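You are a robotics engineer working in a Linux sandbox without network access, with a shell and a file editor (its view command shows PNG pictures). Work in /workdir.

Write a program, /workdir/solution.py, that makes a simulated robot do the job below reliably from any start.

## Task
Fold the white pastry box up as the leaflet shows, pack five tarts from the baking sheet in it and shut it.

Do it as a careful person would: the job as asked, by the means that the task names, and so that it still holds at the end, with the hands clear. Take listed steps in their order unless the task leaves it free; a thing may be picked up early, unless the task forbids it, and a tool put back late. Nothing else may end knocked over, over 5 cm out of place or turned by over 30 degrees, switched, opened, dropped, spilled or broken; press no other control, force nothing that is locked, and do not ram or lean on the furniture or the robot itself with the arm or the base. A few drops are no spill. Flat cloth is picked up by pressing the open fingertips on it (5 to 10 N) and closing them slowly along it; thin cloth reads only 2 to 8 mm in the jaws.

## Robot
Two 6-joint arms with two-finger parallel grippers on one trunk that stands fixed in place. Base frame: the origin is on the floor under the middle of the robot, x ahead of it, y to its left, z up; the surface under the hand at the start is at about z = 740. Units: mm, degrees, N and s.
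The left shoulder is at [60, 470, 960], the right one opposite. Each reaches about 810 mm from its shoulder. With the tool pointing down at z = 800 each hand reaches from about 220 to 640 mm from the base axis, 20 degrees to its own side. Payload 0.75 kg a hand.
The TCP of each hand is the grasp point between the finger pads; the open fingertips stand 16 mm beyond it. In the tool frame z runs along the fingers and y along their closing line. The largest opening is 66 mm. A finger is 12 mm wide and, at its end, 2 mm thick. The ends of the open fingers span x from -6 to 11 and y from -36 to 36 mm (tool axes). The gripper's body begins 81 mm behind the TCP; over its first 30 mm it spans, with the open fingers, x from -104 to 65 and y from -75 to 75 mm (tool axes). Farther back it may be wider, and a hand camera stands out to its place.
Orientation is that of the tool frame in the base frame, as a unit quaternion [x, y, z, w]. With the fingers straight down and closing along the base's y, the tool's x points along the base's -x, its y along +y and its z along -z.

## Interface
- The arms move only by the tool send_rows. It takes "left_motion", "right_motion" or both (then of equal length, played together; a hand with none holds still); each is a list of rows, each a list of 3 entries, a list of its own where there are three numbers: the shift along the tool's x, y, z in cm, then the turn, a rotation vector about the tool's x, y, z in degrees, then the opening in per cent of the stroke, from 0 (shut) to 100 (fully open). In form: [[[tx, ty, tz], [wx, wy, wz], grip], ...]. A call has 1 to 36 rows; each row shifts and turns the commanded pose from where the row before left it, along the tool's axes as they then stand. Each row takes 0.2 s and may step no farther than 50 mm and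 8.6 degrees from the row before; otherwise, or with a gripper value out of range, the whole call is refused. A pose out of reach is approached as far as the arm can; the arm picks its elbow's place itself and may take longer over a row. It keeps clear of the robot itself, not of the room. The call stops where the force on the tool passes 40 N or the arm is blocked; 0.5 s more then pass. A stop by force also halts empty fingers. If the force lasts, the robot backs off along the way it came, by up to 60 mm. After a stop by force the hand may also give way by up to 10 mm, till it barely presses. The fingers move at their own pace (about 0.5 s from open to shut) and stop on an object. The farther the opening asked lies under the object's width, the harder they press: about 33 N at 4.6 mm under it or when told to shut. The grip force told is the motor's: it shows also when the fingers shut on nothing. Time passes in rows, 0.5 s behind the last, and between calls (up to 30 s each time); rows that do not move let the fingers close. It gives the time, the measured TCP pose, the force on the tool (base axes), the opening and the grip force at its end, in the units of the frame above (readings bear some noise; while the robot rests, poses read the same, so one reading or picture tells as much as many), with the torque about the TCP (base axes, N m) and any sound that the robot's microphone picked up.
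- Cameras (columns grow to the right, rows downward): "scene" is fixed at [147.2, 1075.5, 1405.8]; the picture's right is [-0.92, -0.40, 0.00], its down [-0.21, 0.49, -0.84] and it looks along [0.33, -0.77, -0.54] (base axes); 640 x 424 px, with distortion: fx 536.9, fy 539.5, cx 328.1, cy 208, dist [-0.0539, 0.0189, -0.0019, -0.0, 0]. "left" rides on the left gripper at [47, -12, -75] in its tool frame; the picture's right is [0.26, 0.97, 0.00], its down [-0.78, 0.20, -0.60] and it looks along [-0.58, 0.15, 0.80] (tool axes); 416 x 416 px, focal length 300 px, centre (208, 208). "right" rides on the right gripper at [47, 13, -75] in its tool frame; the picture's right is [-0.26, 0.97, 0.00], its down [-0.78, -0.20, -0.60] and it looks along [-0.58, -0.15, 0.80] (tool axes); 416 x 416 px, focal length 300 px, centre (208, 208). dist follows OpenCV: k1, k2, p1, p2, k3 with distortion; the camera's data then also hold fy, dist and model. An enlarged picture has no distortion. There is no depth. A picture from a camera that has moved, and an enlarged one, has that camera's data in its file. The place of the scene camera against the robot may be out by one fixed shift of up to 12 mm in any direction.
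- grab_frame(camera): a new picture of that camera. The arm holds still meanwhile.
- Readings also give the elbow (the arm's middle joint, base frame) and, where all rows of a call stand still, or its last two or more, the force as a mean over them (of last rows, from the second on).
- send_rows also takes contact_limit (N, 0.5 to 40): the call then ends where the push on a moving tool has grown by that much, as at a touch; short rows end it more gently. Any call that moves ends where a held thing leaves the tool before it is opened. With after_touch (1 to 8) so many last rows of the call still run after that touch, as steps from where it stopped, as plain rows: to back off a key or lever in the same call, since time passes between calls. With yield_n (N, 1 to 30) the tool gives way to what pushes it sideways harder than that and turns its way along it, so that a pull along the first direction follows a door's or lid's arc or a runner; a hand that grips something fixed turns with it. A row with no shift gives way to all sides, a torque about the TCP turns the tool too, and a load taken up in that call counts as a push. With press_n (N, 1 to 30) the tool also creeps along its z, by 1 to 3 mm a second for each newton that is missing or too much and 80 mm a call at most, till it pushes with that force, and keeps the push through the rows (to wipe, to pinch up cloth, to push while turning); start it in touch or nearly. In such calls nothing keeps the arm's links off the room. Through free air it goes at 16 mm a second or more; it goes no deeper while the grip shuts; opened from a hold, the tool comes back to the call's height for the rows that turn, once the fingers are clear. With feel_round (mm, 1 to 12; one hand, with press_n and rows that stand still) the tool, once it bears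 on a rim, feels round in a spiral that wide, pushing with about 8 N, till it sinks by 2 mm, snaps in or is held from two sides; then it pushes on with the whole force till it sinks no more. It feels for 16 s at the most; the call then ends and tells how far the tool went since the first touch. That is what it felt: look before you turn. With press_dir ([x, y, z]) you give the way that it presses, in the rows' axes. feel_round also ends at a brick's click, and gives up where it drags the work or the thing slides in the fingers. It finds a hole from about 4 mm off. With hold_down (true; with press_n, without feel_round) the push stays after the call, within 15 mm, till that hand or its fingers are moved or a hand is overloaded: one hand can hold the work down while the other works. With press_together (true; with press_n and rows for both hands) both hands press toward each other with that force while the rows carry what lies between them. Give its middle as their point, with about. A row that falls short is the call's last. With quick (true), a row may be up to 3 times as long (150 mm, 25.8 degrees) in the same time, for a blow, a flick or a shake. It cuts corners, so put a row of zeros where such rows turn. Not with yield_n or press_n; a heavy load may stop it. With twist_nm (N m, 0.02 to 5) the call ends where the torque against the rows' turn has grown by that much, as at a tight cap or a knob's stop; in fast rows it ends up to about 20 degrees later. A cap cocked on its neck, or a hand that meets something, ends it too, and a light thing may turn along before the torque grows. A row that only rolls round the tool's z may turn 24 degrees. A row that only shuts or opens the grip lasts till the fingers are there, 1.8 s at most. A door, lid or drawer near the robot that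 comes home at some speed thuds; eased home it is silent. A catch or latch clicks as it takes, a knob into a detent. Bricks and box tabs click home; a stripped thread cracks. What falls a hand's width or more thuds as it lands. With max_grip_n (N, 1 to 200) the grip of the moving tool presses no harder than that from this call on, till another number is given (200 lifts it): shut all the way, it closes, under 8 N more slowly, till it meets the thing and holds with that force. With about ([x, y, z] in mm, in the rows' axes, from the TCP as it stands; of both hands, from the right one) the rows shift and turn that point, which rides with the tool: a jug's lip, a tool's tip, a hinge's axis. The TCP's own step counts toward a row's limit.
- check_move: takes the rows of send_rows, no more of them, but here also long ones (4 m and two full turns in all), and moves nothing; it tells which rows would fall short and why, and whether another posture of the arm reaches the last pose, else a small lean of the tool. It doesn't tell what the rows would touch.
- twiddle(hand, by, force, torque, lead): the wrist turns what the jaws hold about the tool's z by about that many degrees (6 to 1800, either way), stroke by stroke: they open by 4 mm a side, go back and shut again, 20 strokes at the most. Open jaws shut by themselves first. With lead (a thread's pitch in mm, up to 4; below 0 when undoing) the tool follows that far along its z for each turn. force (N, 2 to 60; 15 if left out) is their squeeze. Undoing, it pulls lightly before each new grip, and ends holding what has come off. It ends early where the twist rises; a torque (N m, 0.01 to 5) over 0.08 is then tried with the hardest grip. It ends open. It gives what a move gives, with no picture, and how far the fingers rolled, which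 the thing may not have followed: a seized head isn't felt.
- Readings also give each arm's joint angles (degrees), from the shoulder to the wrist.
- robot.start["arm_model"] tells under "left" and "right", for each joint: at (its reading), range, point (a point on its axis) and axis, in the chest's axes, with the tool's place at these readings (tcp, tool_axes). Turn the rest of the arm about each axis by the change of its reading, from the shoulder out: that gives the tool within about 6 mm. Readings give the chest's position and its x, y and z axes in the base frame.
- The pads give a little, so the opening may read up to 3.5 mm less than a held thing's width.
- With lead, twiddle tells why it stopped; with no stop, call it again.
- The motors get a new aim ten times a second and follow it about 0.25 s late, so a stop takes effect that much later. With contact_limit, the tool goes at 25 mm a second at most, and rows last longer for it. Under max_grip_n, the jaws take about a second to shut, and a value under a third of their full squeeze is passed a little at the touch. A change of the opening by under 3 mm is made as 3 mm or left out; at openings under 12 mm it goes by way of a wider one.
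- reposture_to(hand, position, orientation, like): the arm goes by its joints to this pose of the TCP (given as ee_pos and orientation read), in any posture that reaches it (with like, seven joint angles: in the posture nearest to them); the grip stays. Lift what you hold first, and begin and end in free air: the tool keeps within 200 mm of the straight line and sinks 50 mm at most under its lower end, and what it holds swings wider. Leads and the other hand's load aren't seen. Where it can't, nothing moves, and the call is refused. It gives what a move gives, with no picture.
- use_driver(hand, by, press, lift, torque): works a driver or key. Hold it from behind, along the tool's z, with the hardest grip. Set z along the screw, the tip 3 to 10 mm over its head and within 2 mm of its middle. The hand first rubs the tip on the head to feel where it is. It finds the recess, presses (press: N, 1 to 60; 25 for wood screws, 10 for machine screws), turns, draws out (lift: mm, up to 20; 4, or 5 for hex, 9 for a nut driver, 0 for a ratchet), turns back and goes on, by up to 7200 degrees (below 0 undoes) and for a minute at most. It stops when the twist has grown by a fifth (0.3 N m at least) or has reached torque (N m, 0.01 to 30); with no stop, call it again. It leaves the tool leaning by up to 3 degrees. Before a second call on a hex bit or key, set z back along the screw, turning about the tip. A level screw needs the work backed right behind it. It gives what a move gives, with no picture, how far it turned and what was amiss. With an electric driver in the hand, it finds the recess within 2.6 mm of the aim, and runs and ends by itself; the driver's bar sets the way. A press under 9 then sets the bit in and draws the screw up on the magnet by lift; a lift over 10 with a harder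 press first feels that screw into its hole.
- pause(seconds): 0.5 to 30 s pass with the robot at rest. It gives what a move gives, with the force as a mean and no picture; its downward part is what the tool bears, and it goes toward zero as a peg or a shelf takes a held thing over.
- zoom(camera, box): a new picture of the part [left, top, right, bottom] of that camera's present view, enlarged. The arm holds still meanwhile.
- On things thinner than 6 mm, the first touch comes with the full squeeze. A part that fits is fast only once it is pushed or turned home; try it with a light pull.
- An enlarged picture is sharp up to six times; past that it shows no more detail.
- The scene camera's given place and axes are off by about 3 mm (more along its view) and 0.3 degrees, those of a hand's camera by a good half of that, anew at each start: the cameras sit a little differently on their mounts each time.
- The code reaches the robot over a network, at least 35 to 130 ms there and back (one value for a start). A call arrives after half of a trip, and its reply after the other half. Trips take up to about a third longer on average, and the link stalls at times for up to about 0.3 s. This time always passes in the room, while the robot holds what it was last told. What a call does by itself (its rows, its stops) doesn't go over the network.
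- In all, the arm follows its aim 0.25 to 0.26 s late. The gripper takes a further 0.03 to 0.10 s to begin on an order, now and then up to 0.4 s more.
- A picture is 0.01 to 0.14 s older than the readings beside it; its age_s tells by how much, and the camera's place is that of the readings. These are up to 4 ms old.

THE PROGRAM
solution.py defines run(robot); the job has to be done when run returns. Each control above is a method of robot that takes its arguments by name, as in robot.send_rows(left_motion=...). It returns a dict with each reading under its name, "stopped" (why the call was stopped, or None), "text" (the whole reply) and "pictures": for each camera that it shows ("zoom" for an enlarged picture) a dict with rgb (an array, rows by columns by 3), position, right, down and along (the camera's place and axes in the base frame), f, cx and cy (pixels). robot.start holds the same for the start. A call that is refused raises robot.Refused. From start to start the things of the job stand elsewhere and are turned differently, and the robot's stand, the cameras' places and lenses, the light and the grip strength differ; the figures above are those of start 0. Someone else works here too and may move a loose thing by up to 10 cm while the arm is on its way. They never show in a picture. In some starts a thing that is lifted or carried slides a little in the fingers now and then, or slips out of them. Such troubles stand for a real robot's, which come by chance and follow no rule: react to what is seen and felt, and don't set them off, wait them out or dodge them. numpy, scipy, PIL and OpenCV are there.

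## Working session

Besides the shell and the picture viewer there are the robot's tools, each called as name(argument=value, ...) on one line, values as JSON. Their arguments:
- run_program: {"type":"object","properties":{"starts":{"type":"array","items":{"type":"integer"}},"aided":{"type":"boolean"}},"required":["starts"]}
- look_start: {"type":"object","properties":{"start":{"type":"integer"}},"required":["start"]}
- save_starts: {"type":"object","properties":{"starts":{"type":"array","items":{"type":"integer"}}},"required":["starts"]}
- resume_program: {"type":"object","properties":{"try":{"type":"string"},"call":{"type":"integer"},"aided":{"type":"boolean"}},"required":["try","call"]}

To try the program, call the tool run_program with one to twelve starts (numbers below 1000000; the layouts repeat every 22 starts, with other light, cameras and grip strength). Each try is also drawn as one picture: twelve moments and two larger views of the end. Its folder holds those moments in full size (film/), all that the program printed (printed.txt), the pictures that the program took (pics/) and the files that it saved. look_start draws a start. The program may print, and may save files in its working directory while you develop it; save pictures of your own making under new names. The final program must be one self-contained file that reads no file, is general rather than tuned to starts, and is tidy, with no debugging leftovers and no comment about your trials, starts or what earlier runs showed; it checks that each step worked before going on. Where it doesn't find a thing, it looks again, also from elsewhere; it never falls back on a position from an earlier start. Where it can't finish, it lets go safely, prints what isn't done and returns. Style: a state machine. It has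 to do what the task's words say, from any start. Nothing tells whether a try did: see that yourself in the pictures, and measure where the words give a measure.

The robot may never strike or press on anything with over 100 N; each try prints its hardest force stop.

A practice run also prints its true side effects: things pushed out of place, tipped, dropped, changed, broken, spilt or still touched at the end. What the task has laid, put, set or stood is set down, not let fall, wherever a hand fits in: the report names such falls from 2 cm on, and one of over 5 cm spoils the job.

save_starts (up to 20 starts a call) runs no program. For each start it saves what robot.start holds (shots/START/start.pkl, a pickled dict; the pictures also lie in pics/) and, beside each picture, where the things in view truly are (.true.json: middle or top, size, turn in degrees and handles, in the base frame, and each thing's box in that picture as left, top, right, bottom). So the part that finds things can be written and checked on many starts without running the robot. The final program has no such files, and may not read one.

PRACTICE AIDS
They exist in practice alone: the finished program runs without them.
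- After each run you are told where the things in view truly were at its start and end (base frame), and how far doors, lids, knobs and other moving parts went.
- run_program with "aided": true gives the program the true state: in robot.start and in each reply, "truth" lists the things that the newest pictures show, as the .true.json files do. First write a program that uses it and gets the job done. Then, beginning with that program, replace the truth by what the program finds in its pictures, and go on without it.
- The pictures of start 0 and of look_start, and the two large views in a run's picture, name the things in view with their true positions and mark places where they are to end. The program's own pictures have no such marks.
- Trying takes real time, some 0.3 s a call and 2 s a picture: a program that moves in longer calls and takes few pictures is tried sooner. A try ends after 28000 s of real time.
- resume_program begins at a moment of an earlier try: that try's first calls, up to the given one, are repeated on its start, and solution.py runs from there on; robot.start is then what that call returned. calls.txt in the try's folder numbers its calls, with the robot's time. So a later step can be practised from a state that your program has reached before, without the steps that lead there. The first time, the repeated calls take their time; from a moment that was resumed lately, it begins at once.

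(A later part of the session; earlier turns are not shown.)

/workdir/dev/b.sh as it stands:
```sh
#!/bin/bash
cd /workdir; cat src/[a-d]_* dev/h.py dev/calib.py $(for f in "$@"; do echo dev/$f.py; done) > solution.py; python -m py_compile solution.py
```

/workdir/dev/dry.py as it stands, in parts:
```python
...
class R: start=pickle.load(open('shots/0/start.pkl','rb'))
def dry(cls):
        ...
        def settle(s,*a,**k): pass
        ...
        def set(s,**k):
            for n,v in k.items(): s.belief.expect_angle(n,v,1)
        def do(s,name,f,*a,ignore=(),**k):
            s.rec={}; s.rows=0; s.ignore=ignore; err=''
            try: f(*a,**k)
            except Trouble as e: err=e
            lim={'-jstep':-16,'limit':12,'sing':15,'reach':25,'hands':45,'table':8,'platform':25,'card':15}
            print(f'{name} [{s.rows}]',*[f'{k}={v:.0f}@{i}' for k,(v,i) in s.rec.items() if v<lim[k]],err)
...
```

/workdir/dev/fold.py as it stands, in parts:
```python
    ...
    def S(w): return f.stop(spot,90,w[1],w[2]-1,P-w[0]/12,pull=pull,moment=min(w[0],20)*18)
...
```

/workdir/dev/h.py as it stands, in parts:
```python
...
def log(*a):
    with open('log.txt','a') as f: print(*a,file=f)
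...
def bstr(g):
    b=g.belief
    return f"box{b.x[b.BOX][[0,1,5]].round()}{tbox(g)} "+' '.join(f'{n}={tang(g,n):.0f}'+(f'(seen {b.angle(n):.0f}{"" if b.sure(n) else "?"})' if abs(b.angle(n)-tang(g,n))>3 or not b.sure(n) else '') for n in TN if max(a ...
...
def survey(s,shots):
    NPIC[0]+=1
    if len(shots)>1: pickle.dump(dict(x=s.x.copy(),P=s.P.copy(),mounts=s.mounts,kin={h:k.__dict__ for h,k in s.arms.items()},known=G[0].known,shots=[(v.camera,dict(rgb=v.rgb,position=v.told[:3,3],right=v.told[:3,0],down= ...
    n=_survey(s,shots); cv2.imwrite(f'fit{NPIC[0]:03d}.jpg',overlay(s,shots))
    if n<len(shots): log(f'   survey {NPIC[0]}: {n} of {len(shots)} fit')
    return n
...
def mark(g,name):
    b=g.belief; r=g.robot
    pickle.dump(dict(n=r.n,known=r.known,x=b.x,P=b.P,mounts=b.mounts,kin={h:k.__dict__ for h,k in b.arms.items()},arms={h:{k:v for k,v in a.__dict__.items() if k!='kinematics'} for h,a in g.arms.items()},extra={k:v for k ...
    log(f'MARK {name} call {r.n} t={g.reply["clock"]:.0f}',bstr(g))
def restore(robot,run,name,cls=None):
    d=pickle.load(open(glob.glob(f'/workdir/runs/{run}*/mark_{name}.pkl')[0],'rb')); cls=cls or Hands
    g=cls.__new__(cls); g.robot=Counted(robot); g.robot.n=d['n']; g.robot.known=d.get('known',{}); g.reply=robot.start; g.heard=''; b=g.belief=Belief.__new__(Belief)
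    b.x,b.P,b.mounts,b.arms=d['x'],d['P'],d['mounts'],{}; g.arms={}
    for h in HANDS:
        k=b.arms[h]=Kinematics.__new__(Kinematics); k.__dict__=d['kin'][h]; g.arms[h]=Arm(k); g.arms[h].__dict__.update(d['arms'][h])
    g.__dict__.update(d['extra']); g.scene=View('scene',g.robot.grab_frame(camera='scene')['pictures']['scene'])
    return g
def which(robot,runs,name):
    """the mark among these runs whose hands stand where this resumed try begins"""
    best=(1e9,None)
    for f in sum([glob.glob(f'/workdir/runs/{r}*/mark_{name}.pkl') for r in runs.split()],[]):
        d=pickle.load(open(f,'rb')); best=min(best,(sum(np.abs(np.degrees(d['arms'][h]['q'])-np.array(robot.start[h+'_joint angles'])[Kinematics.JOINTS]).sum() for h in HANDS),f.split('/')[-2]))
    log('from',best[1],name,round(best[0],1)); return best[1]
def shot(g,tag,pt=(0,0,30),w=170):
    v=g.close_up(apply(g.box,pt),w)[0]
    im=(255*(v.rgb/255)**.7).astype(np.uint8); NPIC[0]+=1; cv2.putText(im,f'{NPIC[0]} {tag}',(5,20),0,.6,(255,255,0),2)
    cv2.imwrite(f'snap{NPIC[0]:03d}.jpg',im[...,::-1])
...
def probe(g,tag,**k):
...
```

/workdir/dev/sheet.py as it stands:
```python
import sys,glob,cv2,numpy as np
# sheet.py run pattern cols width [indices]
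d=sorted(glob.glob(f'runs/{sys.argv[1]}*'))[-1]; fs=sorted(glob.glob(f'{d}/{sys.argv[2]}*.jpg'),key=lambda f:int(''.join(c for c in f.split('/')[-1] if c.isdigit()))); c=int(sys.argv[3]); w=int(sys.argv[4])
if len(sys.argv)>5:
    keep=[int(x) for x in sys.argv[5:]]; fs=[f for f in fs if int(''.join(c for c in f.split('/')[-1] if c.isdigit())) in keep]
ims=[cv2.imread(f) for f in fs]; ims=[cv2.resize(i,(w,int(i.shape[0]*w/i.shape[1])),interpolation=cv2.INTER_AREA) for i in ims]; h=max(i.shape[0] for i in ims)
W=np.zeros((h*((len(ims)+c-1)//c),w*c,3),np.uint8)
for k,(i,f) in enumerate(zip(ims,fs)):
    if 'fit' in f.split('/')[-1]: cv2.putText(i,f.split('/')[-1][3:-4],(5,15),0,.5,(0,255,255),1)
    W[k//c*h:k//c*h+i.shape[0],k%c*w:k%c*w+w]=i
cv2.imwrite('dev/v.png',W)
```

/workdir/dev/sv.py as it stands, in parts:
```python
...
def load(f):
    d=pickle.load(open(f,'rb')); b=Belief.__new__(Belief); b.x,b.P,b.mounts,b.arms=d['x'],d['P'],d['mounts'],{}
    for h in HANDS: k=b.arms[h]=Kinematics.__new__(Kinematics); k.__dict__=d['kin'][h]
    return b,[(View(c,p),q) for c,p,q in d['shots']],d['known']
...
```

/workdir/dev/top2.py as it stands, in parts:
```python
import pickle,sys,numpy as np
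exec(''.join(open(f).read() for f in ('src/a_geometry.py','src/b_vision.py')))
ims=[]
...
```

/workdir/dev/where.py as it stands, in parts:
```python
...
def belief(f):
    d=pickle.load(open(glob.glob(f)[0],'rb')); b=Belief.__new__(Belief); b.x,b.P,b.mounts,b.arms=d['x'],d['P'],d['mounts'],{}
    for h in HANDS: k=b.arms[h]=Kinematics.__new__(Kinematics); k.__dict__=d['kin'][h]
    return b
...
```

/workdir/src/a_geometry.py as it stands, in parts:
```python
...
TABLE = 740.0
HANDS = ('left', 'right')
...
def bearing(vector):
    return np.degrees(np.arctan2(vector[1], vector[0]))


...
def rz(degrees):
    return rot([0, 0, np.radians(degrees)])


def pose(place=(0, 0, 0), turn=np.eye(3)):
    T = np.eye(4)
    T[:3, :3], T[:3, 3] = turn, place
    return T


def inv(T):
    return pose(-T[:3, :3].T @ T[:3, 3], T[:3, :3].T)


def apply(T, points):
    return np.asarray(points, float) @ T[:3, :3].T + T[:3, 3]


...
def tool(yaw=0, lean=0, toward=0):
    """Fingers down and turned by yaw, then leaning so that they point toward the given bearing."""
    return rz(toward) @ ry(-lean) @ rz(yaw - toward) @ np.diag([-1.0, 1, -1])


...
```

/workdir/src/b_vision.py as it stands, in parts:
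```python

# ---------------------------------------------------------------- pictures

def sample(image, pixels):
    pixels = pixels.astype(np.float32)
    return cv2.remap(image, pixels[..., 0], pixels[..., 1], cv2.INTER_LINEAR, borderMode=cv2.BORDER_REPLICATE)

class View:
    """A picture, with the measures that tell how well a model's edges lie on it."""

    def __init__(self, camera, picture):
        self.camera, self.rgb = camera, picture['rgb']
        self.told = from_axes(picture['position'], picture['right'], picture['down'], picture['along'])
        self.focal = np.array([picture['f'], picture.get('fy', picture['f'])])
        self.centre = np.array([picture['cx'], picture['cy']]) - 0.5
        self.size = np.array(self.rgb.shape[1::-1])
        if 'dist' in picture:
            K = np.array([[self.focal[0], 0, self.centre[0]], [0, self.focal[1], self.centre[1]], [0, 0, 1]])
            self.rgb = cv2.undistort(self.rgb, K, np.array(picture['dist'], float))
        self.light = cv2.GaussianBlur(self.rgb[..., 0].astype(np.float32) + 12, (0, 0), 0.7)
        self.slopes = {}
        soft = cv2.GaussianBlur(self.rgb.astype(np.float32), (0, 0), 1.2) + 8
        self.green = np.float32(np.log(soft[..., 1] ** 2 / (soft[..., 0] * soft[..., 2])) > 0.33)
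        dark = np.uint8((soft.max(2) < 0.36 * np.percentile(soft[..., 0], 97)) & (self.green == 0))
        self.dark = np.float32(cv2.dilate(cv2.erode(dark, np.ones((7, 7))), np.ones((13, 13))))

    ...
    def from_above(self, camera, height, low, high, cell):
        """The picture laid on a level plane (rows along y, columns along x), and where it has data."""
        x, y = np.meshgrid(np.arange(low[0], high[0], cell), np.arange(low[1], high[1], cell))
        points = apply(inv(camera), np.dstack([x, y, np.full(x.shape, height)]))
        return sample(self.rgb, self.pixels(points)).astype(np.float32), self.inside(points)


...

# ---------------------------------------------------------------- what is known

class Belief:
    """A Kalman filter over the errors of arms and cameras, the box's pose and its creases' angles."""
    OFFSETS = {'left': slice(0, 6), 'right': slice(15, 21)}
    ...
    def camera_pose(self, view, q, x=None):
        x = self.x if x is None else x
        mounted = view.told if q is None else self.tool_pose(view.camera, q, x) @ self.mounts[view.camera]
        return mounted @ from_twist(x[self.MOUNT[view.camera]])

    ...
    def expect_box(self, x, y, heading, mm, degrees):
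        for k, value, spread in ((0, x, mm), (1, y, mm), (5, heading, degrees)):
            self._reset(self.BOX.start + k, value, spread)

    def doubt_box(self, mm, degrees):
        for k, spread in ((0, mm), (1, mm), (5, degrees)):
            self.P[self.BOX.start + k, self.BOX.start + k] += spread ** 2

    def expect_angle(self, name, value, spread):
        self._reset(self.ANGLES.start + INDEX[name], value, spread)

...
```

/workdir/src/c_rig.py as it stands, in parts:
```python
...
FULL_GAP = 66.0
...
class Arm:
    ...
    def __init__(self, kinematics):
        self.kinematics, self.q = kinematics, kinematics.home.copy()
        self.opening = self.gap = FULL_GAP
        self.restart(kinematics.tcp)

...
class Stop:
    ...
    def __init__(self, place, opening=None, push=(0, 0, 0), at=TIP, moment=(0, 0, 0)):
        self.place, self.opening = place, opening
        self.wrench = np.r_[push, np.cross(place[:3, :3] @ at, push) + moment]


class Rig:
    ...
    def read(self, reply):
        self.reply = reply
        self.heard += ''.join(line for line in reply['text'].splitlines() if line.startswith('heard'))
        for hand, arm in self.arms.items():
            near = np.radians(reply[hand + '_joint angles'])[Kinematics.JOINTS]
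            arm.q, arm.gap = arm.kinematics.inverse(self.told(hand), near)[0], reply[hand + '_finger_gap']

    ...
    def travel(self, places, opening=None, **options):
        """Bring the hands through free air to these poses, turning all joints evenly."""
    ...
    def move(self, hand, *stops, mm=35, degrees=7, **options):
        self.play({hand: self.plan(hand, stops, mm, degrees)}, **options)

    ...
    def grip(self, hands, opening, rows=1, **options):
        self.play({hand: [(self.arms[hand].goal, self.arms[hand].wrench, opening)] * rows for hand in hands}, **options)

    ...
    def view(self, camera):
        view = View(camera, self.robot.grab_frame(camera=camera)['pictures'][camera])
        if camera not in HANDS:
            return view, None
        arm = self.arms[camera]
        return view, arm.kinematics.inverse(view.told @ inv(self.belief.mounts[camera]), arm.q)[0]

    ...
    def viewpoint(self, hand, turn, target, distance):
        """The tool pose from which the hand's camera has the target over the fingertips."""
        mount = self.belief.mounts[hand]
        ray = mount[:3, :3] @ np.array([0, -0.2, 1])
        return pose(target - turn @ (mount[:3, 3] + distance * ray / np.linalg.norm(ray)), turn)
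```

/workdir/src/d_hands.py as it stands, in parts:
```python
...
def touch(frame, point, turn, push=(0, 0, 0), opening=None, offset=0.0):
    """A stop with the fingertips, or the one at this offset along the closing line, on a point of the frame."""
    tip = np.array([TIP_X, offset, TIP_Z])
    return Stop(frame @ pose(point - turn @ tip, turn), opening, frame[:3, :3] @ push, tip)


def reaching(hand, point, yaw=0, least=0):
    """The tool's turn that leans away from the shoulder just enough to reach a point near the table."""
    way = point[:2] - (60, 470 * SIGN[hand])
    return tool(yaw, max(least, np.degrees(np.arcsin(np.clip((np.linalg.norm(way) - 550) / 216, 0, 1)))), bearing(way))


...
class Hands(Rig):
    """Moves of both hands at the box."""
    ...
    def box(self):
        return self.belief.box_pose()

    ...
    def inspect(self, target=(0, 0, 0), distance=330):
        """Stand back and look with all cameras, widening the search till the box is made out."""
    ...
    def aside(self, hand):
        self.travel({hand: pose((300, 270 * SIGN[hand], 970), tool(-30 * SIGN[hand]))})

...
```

View /workdir/dev/v.png

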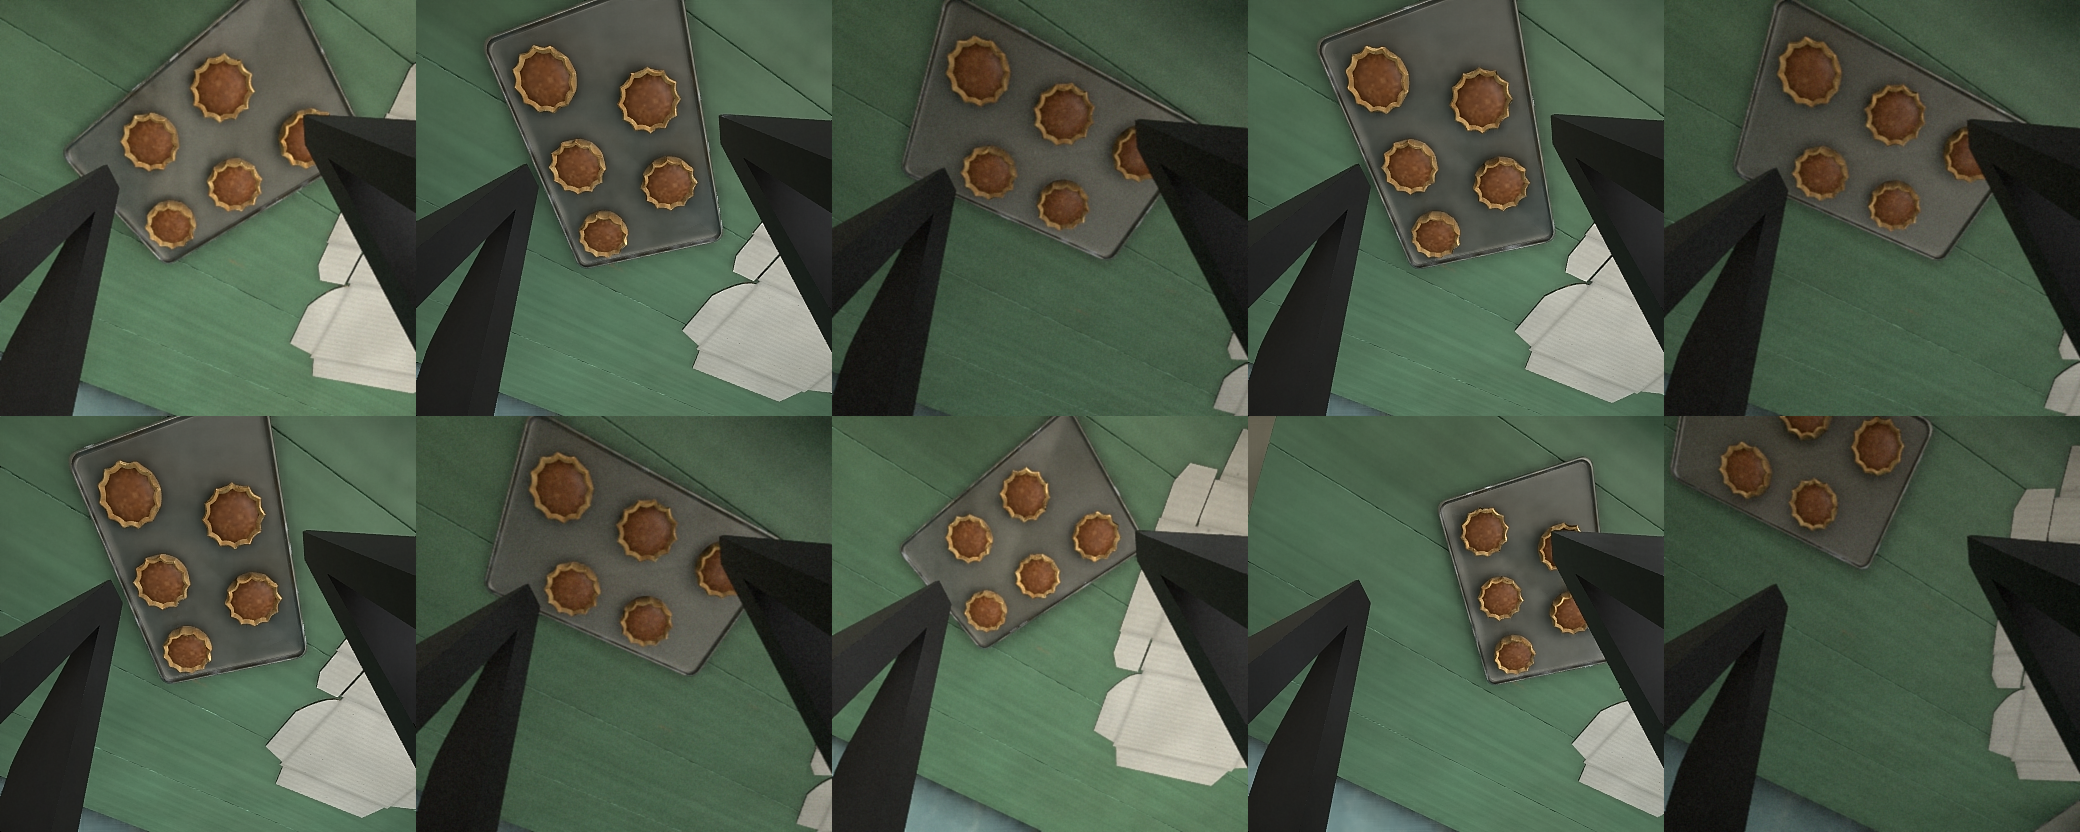

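```bash
cd /workdir; python - <<'E'
s=open('src/b_vision.py').read()
s=s.replace('''

# ---------------------------------------------------------------- what is known
''','''

def table_map(view, camera, height, middle, reach, cell):
    """The picture round a place, laid flat: its corner, where the open fingers leave it free, and its colours."""
    low = np.asarray(middle[:2]) - reach
    top, seen = view.from_above(camera, height, low, low + 2 * reach, cell)
    if view.camera in HANDS:
        for side in (1, -1):
            finger = [(x, side * y, z) for x, y, z in FINGER_HULL]
            points = apply(camera, apply(inv(view.mount), finger))
            rays = points - camera[:3, 3]
            shadow = camera[:2, 3] + rays[:, :2] * (height - camera[2, 3]) / np.minimum(rays[:, 2:], -1)
            seen &= cv2.fillConvexPoly(np.ones(seen.shape, np.uint8), cv2.convexHull(np.int32((shadow - low) / cell)), 0) > 0
    red, green, blue = np.log(cv2.GaussianBlur(top, (0, 0), 0.8) + 8).transpose(2, 0, 1)
    return low, seen, red - green, 2 * green - red - blue, red


def find_tarts(view, camera, middle, reach=330):
    """The middles of the tarts that show whole, at the height of their rims."""
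    low, seen, redness, _, _ = table_map(view, camera, TART_TOP - 2, middle, reach, 1.0)
    pastry = np.float32(seen & (redness > 0.13))
    distance = np.hypot(*np.mgrid[-33:34, -33:34])
    disc, ring = np.float32(distance < 24), np.float32((distance > 27) & (distance < 33))
    filled = cv2.filter2D(pastry, -1, disc / disc.sum())
    score = filled - 0.5 * cv2.filter2D(pastry, -1, ring / ring.sum()) + cv2.filter2D(np.float32(redness > 0.38) * seen, -1, disc / disc.sum())
    score[filled < 0.9] = 0
    found = []
    while score.max() > 1:
        row, col = np.unravel_index(score.argmax(), score.shape)
        found.append(low + (col, row))
        cv2.circle(score, (int(col), int(row)), 42, 0, -1)
    return found


def find_sheet(view, camera, middle, reach=400):
    """The baking sheet's pose, with the share of its outline that shows."""
    def search(cell, middle, reach, headings):
        low, seen, redness, greenness, light = table_map(view, camera, TABLE + 5, middle, reach, cell)
        table = seen & (greenness > 0.25) & (redness < 0)
        kind = np.float32(seen * np.where(table | ((light > np.median(light[table]) + 0.6) & (redness < 0.13)), -1, 1))
        best, grid = (-np.inf,), cell * np.mgrid[-int(165 / cell):int(165 / cell) + 1, -int(165 / cell):int(165 / cell) + 1]
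        for heading in headings:
            beyond = (np.abs(np.dstack(grid[::-1]) @ rz(heading)[:2, :2]) - SHEET).max(2)
            band = np.float32(np.clip(-beyond / cell, -1, 1) * (np.abs(beyond) < 3 * cell))
            score = cv2.filter2D(kind, -1, band / np.abs(band).sum(), borderType=cv2.BORDER_CONSTANT)
            row, col = np.unravel_index(score.argmax(), score.shape)
            best = max(best, (float(score[row, col]), *(low + (col * cell, row * cell)), heading))
        return best
    _, x, y, heading = search(4.0, middle, reach, range(0, 180, 3))
    share, x, y, heading = search(1.5, (x, y), 190, heading + np.arange(-3, 3.1, 0.5))
    return pose((x, y, TABLE), rz(heading)), share


# ---------------------------------------------------------------- what is known
''')
s=s.replace('''# ---------------------------------------------------------------- pictures
''','''# ---------------------------------------------------------------- pictures

TART_TOP, TART_RADIUS, SHEET = TABLE + 22, 27.0, np.array([85.0, 125.0])
FINGER_HULL = [(x, y, 18) for x in (-6, 10) for y in (31, 38)] + [(x, y, -45) for x in (-40, 26) for y in (31, 64)]
''')
s=s.replace('''    def __init__(self, camera, picture):
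        self.camera, self.rgb = camera, picture['rgb']
''','''    def __init__(self, camera, picture, mount=None):
        self.camera, self.rgb, self.mount = camera, picture['rgb'], mount
''')
open('src/b_vision.py','w').write(s)
s=open('src/c_rig.py').read()
s=s.replace("view = View(camera, self.robot.grab_frame(camera=camera)['pictures'][camera])","view = View(camera, self.robot.grab_frame(camera=camera)['pictures'][camera], self.belief.mounts.get(camera))")
open('src/c_rig.py','w').write(s)
E
cat > dev/t1.py <<'E'
import pickle,glob,time
exec(''.join(open(f).read() for f in sorted(glob.glob('src/[a-b]_*')))); np.set_printoptions(precision=1,suppress=True,linewidth=200)
b=Belief(pickle.load(open('shots/0/start.pkl','rb'))); ims=[]
for f in sorted(glob.glob('runs/03[0-2]*/keep_*.pkl')):
    d=pickle.load(open(f,'rb')); v=View('right',d['pic'],b.mounts['right']); t0=time.time()
    T=np.array([x['centre'][:2] for x in d['truth'] if x['name']=='tart']); S=[x for x in d['truth'] if x['name']=='baking sheet']
    mid=(420,-330) if 'parked' in f else (440,-130)
    ts=find_tarts(v,d['camera'],mid); e=np.array([t-T[np.linalg.norm(T-t,axis=1).argmin()] for t in ts]); P,sh=find_sheet(v,d['camera'],mid)
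    print(f[5:-4],len(ts),len(T),e.mean(0),np.abs(e-e.mean(0)).max().round(1),'sheet',round(sh,2),S and (P[:2,3]-S[0]['centre'][:2],round((bearing(P[:2,0])-S[0]['yaw']+90)%180-90,1)),round(time.time()-t0,1))
    low,seen,r,g,l=table_map(v,d['camera'],760,mid,330,2.); ims.append(np.uint8(np.clip(np.dstack([r*400,g*400,seen*90.]),0,255)))
ims=ims[:12]; cv2.imwrite('dev/v.png',np.vstack([np.hstack(ims[i:i+6]) for i in (0,6)])[...,::-1])
E
python dev/t1.py
```

```text
030_start11/keep_over 5 5 [-2.2 -0.6] 0.8 sheet 0.72 (array([-1.5,  0. ]), np.float64(0.5)) 0.4
030_start11/keep_parked 3 5 [-2.7 -0.7] 0.7 sheet 0.44 (array([-1. , -1.5]), np.float64(0.0)) 0.5
030_start11/keep_sheet 4 5 [-3.2 -0.8] 1.2 sheet 0.63 (array([-1.5,  0. ]), np.float64(0.5)) 0.4
030_start15/keep_over 3 5 [ 1.  -2.7] 1.0 sheet 0.65 (array([ 2., -1.]), np.float64(1.0)) 0.4
030_start15/keep_parked 3 5 [ 1.7 -1.3] 2.7 sheet 0.37 (array([305. , -99.5]), np.float64(-47.5)) 0.4
030_start15/keep_sheet 5 5 [ 1.2 -1.8] 1.2 sheet 0.79 (array([ 3.5, -1. ]), np.float64(0.5)) 0.4
030_start7/keep_over 3 5 [-2.3  4. ] 1.0 sheet 0.53 (array([-2.5,  2. ]), np.float64(0.0)) 0.4
030_start7/keep_parked 3 5 [-1.3  3. ] 2.0 sheet 0.55 (array([-0.5,  2.5]), np.float64(-0.5)) 0.4
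030_start7/keep_sheet 4 5 [-2.2  2.8] 1.2 sheet 0.65 (array([0. , 3.5]), np.float64(0.5)) 0.4
031_start15/keep_over 3 5 [ 2.  -2.7] 1.0 sheet 0.65 (array([ 2., -1.]), np.float64(1.0)) 0.4
031_start15/keep_parked 3 5 [ 2.  -1.7] 2.0 sheet 0.33 (array([309.5, -99.5]), np.float64(-46.5)) 0.4
031_start15/keep_sheet 5 5 [ 1.2 -2.2] 1.2 sheet 0.79 (array([ 3.5, -1. ]), np.float64(0.5)) 0.4
031_start7/keep_over 3 5 [-1.7  4. ] 1.0 sheet 0.53 (array([-1.,  2.]), np.float64(0.0)) 0.4
031_start7/keep_parked 2 5 [-0.5  3.5] 0.5 sheet 0.54 (array([0.5, 4. ]), np.float64(-0.5)) 0.4
031_start7/keep_sheet 4 5 [-1.5  3. ] 1.5 sheet 0.66 (array([0. , 3.5]), np.float64(0.5)) 0.4
032_start15/keep_over 3 5 [ 1.  -2.7] 1.0 sheet 0.67 (array([ 2., -1.]), np.float64(1.0)) 0.4
032_start15/keep_parked 3 5 [ 1.7 -1.3] 2.3 sheet 0.35 (array([304.5, -99.5]), np.float64(-46.5)) 0.4
032_start15/keep_sheet 5 5 [ 1.2 -1.8] 1.2 sheet 0.79 (array([ 3.5, -1. ]), np.float64(0.5)) 0.4
032_start7/keep_over 3 5 [-2.3  3.7] 0.7 sheet 0.54 (array([-2.5,  2. ]), np.float64(0.0)) 0.4
032_start7/keep_parked 2 5 [-1.   3.5] 0.5 sheet 0.52 (array([-1.5,  4. ]), np.float64(1.0)) 0.4
032_start7/keep_sheet 4 5 [-2.5  2.8] 1.5 sheet 0.64 (array([0. , 3.5]), np.float64(0.5)) 0.4
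```

View /workdir/dev/v.png

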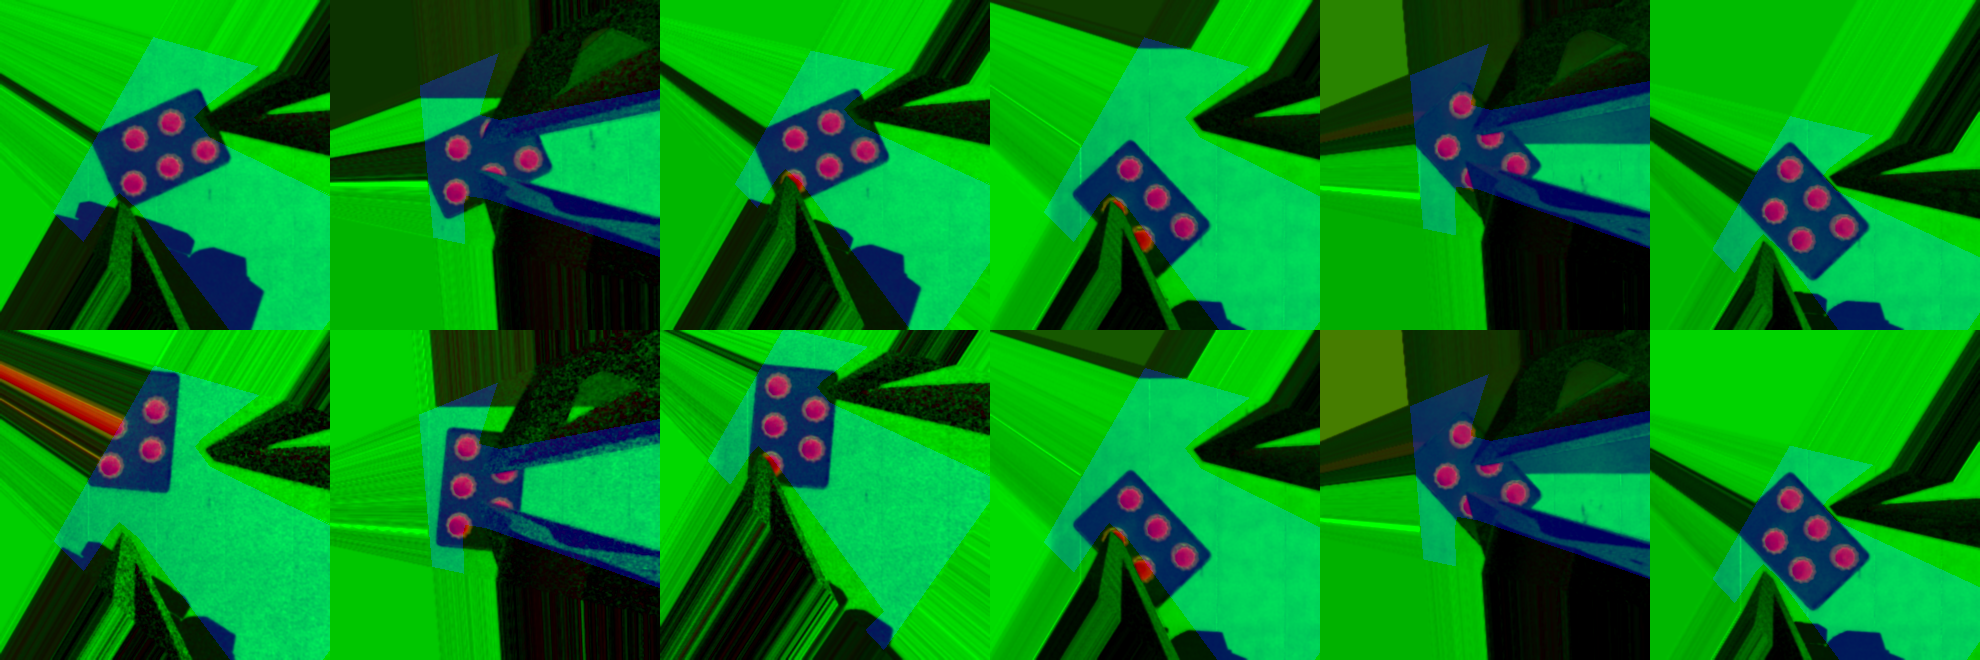

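```bash
cd /workdir; cat > src/e_tarts.py <<'E'


# ---------------------------------------------------------------- the tarts and their sheet

# in the order of packing: u, v and the tool's yaw in the box frame, so that the fingers clear walls and neighbours
SLOTS = np.array([(-24, -19, -19), (-23, 42, 35), (32, 57, -121), (18, -57, -91), (35, -2, 58)], float)
TART_GRIP, GENTLE = TABLE + 11.5, 3.5


def finger_room(place, yaw, others, box):
    """How far the open fingers round a tart stay from other tarts and from the tray's walls."""
    def fingers(width, depth):
        return place + np.array([(x, y) for x in (-width, 0, width) for y in (-depth, depth)]) @ rz(yaw)[:2, :2].T
    room = min([np.linalg.norm(fingers(8, 39) - other, axis=1).min() - TART_RADIUS for other in others] + [15])
    u, v, _ = apply(inv(box), np.c_[fingers(16, 50), np.zeros(6)]).T
    return min(room, (np.maximum(np.abs(u) - 68, np.abs(v) - 97) * (-1 if in_tray(box, place) else 1)).min())


def in_tray(box, place, margin=0.0):
    u, v, _ = apply(inv(box), (*place, TABLE))
    return -68 + margin < u < 74 - margin and abs(v) < 99 - margin


class Packer(Hands):
    """Moves of the right hand at the tarts and the baking sheet."""

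    def look_down(self, target, distance=300):
        """A picture from straight above a place on the table, with the camera's pose."""
        target = np.r_[target[:2], TABLE]
        away = bearing(target[:2] - (60, -470))
        self.travel({'right': self.viewpoint('right', tool(away, -14, away), target, distance)}, FULL_GAP, max_grip_n=200)
        return self.view('right')

    def tarts_in(self, shot, middle):
        return find_tarts(shot[0], self.belief.camera_pose(*shot), middle)

    def pick(self, place, others, turn):
        """Grip a tart gently and lift it, after a last look from just above. Tells whether it is in the fingers."""
        yaw = max(np.r_[-30:151:10.0], key=lambda a: finger_room(place, a, others, self.box) - abs(a - turn) / 60)

        def at(z):
            return touch(np.eye(4), np.r_[place, z], reaching('right', place, yaw))
        self.travel({'right': at(TABLE + 85).place}, FULL_GAP, max_grip_n=200)
        near = [tart for tart in self.tarts_in(self.view('right'), place) if np.linalg.norm(tart - place) < 15]
        if not near:
            return False
        place = near[0]
        self.move('right', at(TART_TOP + 8))
        self.settle('right')
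        self.move('right', at(TART_GRIP), mm=7)
        self.settle('right')
        self.grip(['right'], 0, 2, max_grip_n=GENTLE)
        self.probe('gripped')
        self.move('right', at(TART_GRIP + 56), mm=14)
        return 44 < self.arms['right'].gap < 58

    def set_down(self, slot):
        def at(z):
            return touch(self.box, np.r_[slot[:2], z - self.box[2, 3]], tool(slot[2]))
        self.move('right', at(TART_GRIP + 56), mm=25)
        self.settle('right')
        self.move('right', at(TART_GRIP + 22), mm=12)
        self.settle('right', mm=1)
        self.move('right', at(TART_GRIP - 2), mm=5)
        self.settle('right')
        self.probe('down')
        self.grip(['right'], 62, 2)
        self.move('right', at(TART_GRIP + 75), mm=15)
E
sed -i 's/src\/\[a-d\]_\*/src\/[a-e]_*/' dev/b.sh; sed -i 's/cls=cls or Hands/cls=cls or Packer/' dev/h.py
cat > dev/e28.py <<'E'
def ttarts(g):
    t=g.robot.known['white pastry box']; B=inv(pose(t['centre'],rz(t['yaw']+90)))
    return [(apply(B,x['centre']).round().tolist(),x.get('tilt')) for x in g.robot.truth if x['name']=='tart' and np.linalg.norm(apply(B,x['centre']))<120]
@guarded
def run(robot):
    g=restore(robot,which(robot,'055','flap'),'flap')
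    g.belief.expect_angle('back',44,1); g.belief.expect_angle('lid',6,1); SHOT[0]=False
    def pr(g,t):
        v,q=g.view('right'); NPIC[0]+=1; cv2.imwrite(f'snap{NPIC[0]:03d}.jpg',v.rgb[...,::-1]); probe(g,t); log('     grip',g.reply['right_grip_force'],g.arms['right'].gap)
    Hands.probe=pr
    g.aside('left'); home=np.array([400,-362.])
    for slot in SLOTS:
        tarts=g.tarts_in(g.look_down(home),home); log(len(tarts),np.array(tarts).ravel())
        tarts.sort(key=lambda t:-t[1]); ok=g.pick(tarts[0],tarts[1:],slot[2]+90); log('picked',ok,g.arms['right'].gap)
        if ok: g.set_down(slot)
        s=g.look_down(g.box[:2,3]); g.belief.doubt_box(4,2); n=g.belief.survey([s]); log(n,bstr(g)[:40],'seen',[apply(inv(g.box),(*t,0))[:2].round().tolist() for t in g.tarts_in(s,g.box[:2,3]) if in_tray(g.box,t)],'true',ttarts(g))
    g.inspect((60,0,60)); mark(g,'packed')
E
dev/b.sh e28
cat > dev/d1.py <<'E'
exec(open('dev/dry.py').read())
g=dry(Packer); g.belief.expect_box(370,-115,90,1,1); g.inspect()
g.set(sideL=90,sideR=90,earFL=90,earFR=90,earBL=90,earBR=90,front=90,top=90,inner=90,wingL=100,wingR=100,back=44,lid=8,flap=46)
g.aside('left'); p=np.array([340,-365.]); g.tarts_in=lambda *a:[p]
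for s in SLOTS:
    g.do('look',g.look_down,(400,-362)); g.do('pick',g.pick,p,[],s[2]+90); g.do('set',g.set_down,s,ignore=('floor',)); g.do('look',g.look_down,g.box[:2,3])
E
python dev/d1.py
```

```text
look [13] 
pick [19] 
set [26] card=12@19rtop 
look [4] 
look [7] 
pick [25] 
set [26] card=3@19rsideL 
look [11] 
look [7] 
pick [18] 
set [28] card=-0@21rearBL 
look [11] 
look [7] 
pick [15] 
set [28] card=4@21rearBR 
look [7] 
look [7] 
pick [29] 
set [28] card=11@21rearBR 
look [14] 
```

resume_program(try="055_start15", call=438, aided=true)

```text
start 15: the program ran to its end; ended at 727 s after 55 calls; force stops 0; side effects: tart sheet on the floor; gizzada on the floor; gizzada on the floor; gizzada on the floor; tart sheet was pushed out of place; picture: runs/059_start15/film.png
truly, at the start (base frame, mm): white pastry box middle [338.0, 277.0, 741.0], turned -87.0 degrees; tart middle [497.0, -5.0, 753.0], turned 136.0 degrees; white pastry box inside top [339.0, 277.0, 743.0], turned -87.0 degrees; tart middle [357.0, -37.0, 753.0], turned -104.0 degrees; tart middle [387.0, -121.0, 753.0], turned -64.0 degrees; tart middle [412.0, 21.0, 753.0], turned 176.0 degrees; tart middle [442.0, -63.0, 753.0], turned -144.0 degrees; baking sheet middle [413.0, -35.0, 744.0], turned 136.0 degrees; white pastry box right side middle [345.0, 156.0, 741.0], turned to 0.0 degrees (shut 90.0, open 0.0); white pastry box back wall middle [434.0, 283.0, 741.0], turned to -0.0 degrees (shut 90.0, open 0.0); white pastry box front wall middle [241.0, 272.0, 741.0], turned to -0.0 degrees (shut 90.0, open 0.0); white pastry box right back ear middle [441.0, 162.0, 741.0], turned to 0.0 degrees (shut 90.0, open 0.0); white pastry box right front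 ear middle [246.0, 150.0, 741.0], turned to -0.0 degrees (shut 90.0, open 0.0); white pastry box wall top middle [215.0, 270.0, 741.0], turned to -0.0 degrees (shut 90.0, open 0.0); white pastry box inner wall middle [190.0, 269.0, 741.0], turned to 0.0 degrees (shut 90.0, open 0.0); white pastry box left side middle [330.0, 399.0, 741.0], turned to 0.0 degrees (shut 90.0, open 0.0)
truly, at the end (base frame, mm): white pastry box middle [366.0, -111.0, 741.0], turned 0.0 degrees; tart middle [386.0, -134.0, 752.0], turned 177.0 degrees; white pastry box inside top [366.0, -110.0, 743.0], turned 0.0 degrees; tart middle [325.0, -137.0, 752.0], turned 159.0 degrees; tart middle [550.0, -635.0, 9.0], turned -75.0 degrees; tart middle [530.0, -517.0, 9.0], turned -76.0 degrees; tart middle [359.0, -468.0, 9.0], turned -149.0 degrees; white pastry box lid flap middle [366.0, 83.0, 896.0], turned to 45.7 degrees (shut 90.0, open 0.0); white pastry box wall top middle [366.0, -182.0, 787.0], turned to 88.7 degrees (shut 90.0, open 0.0); white pastry box front wall middle [366.0, -186.0, 764.0], turned to 89.3 degrees (shut 90.0, open 0.0); white pastry box inner wall middle [366.0, -179.0, 765.0], turned to 90.4 degrees (shut 90.0, open 0.0); white pastry box left lid wing middle [275.0, 29.0, 838.0], turned to 101.7 degrees (shut 90.0, open 0.0); white pastry box lid middle [366.0, 40.0, 825.0], turned to 5.8 degrees (shut 90.0, open 0.0); white pastry box left side middle [267.0, -112.0, 764.0], turned to 89.3 degrees (shut 90.0, open 0.0); white pastry box right side middle [465.0, -111.0, 764.0], turned to 90.0 degrees (shut 90.0, open 0.0); white pastry box right lid wing middle [457.0, 29.0, 838.0], turned to 101.8 degrees (shut 90.0, open 0.0)
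truly, parts that move: white pastry box right side turns from 90 (shut) to 0 (open) degrees: 0 at the start, 0 to 90 on the way, 90 at the end; white pastry box back wall turns from 90 (shut) to 0 (open) degrees: -0 at the start, -0 to 43.6 on the way, 43.6 at the end; white pastry box front wall turns from 90 (shut) to 0 (open) degrees: -0 at the start, -0 to 89.3 on the way, 89.3 at the end; white pastry box right back ear turns from 90 (shut) to 0 (open) degrees: 0 at the start, 0 to 87.9 on the way, 87.9 at the end; white pastry box right front ear turns from 90 (shut) to 0 (open) degrees: -0 at the start, -0 to -0 on the way, -0 at the end; white pastry box wall top turns from 90 (shut) to 0 (open) degrees: -0 at the start, -0 to 88.7 on the way, 88.7 at the end; white pastry box inner wall turns from 90 (shut) to 0 (open) degrees: 0 at the start, 0 to 90.4 on the way, 90.4 at the end; white pastry box left side turns from 90 (shut) to 0 (open) degrees: 0 at the start, 0 to 89.4 on the way, 89.3 at the end
```

```bash
cd /workdir; cat runs/059*/log.txt | cut -c1-330; python dev/sheet.py 059 snap 5 330
```

```text
from 055_start15 flap 0.6
5 [ 376. -448.  428. -391.  344. -367.  481. -333.  397. -308.]
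  1 gripped [366,-111,90] sideL=89 sideR=90 earFL=90 earFR=90 earBL=88 earBR=88 front=89 top=89 inner=90 back=44 lid=6 flap=46 wingL=102 wingR=102 r:lag[ 0.9 -0.8  0.4] F[1. 0. 3.] g49
     grip 4.2 48.8
picked True 46.9
  2 down [366,-111,90] r:lag[ 0.2  0.5 -0.2] F[-2. -2.  6.] g47
     grip 2.3 46.9
1 box[ 370. -113.   90.][366,-111,90] side seen [[-23.0, -18.0]] true [([-23.0, -20.0, 11.0], 0)]
4 [ 375. -448.  428. -391.  481. -333.  344. -367.]
  4 gripped [366,-111,90] r:lag[ 0.6 -1.3  1.5] F[-4. -0.  1.] g47
     grip 0.6 46.7
picked True 46.7
   >> 478 ['heard: thud, thud, thud']
  5 down [366,-111,90] r:lag[ 1.1 -0.1  0.1] F[-6. -7.  3.] g47
     grip 2.4 46.9
1 box[ 371. -113.   90.][366,-111,90] side seen [[-23.0, -18.0], [-26.0, 41.0]] true [([-23.0, -20.0, 11.0], 0), ([-26.0, 41.0, 11.0], 0)]
0 []
Traceback (most recent call last):
  File "solution.py", line 1348, in run
    try: f(robot)
         ~^^^^^^^
  File "solution.py", line 1401, in run
    tarts.sort(key=lambda t:-t[1]); ok=g.pick(tarts[0],tarts[1:],slot[2]+90); log('picked',ok,g.arms['right'].gap)
                                              ~~~~~^^^
IndexError: list index out of range
```

View /workdir/dev/v.png

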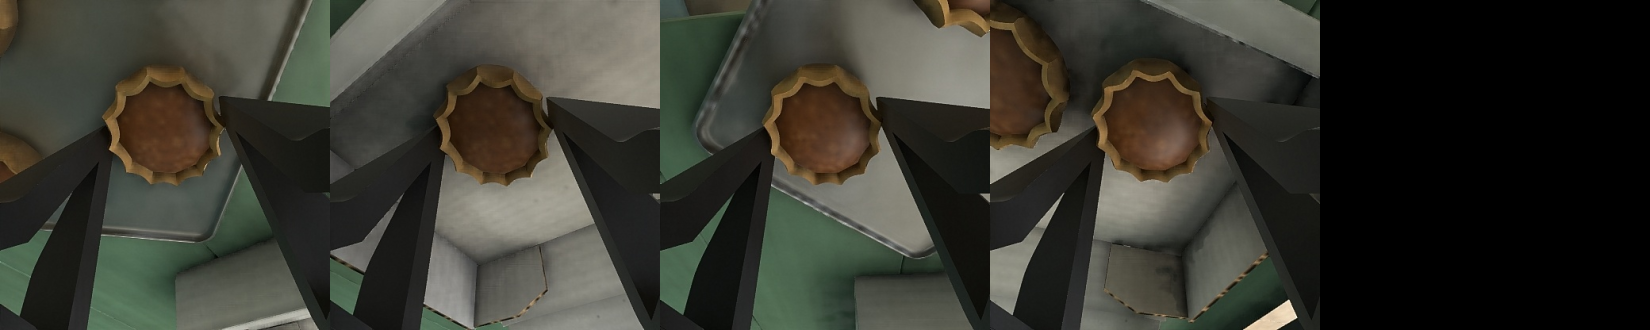

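```bash
cd /workdir
cat > dev/top3.py <<'E'
import pickle,glob,json
exec(''.join(open(f).read() for f in sorted(glob.glob('src/[a-b]_*'))))
ims=[]
for n in range(20):
    s=pickle.load(open(f'shots/{n}/start.pkl','rb')); v=View('scene',s['pictures']['scene'])
    top,seen=v.from_above(v.told,740,(100,-750),(950,950),4.); im=np.uint8(255*(top/255)**.7*seen[...,None]); im=np.ascontiguousarray(im.transpose(1,0,2)[::-1,::-1])
    for y in range(-600,900,200): cv2.line(im,((950-y)//4,0),((950-y)//4,300),(255,255,0) if y==0 else (90,90,90),1)
    for x in (200,400,600,800): cv2.line(im,(0,(950-x)//4),(500,(950-x)//4),(90,90,90),1)
    cv2.putText(im,str(n),(5,20),0,.7,(255,255,0),2); ims.append(im)
cv2.imwrite('dev/v.png',np.vstack([np.hstack(ims[i:i+4]) for i in range(0,20,4)])[...,::-1])
E
python dev/top3.py
```

```text
(no output)
```

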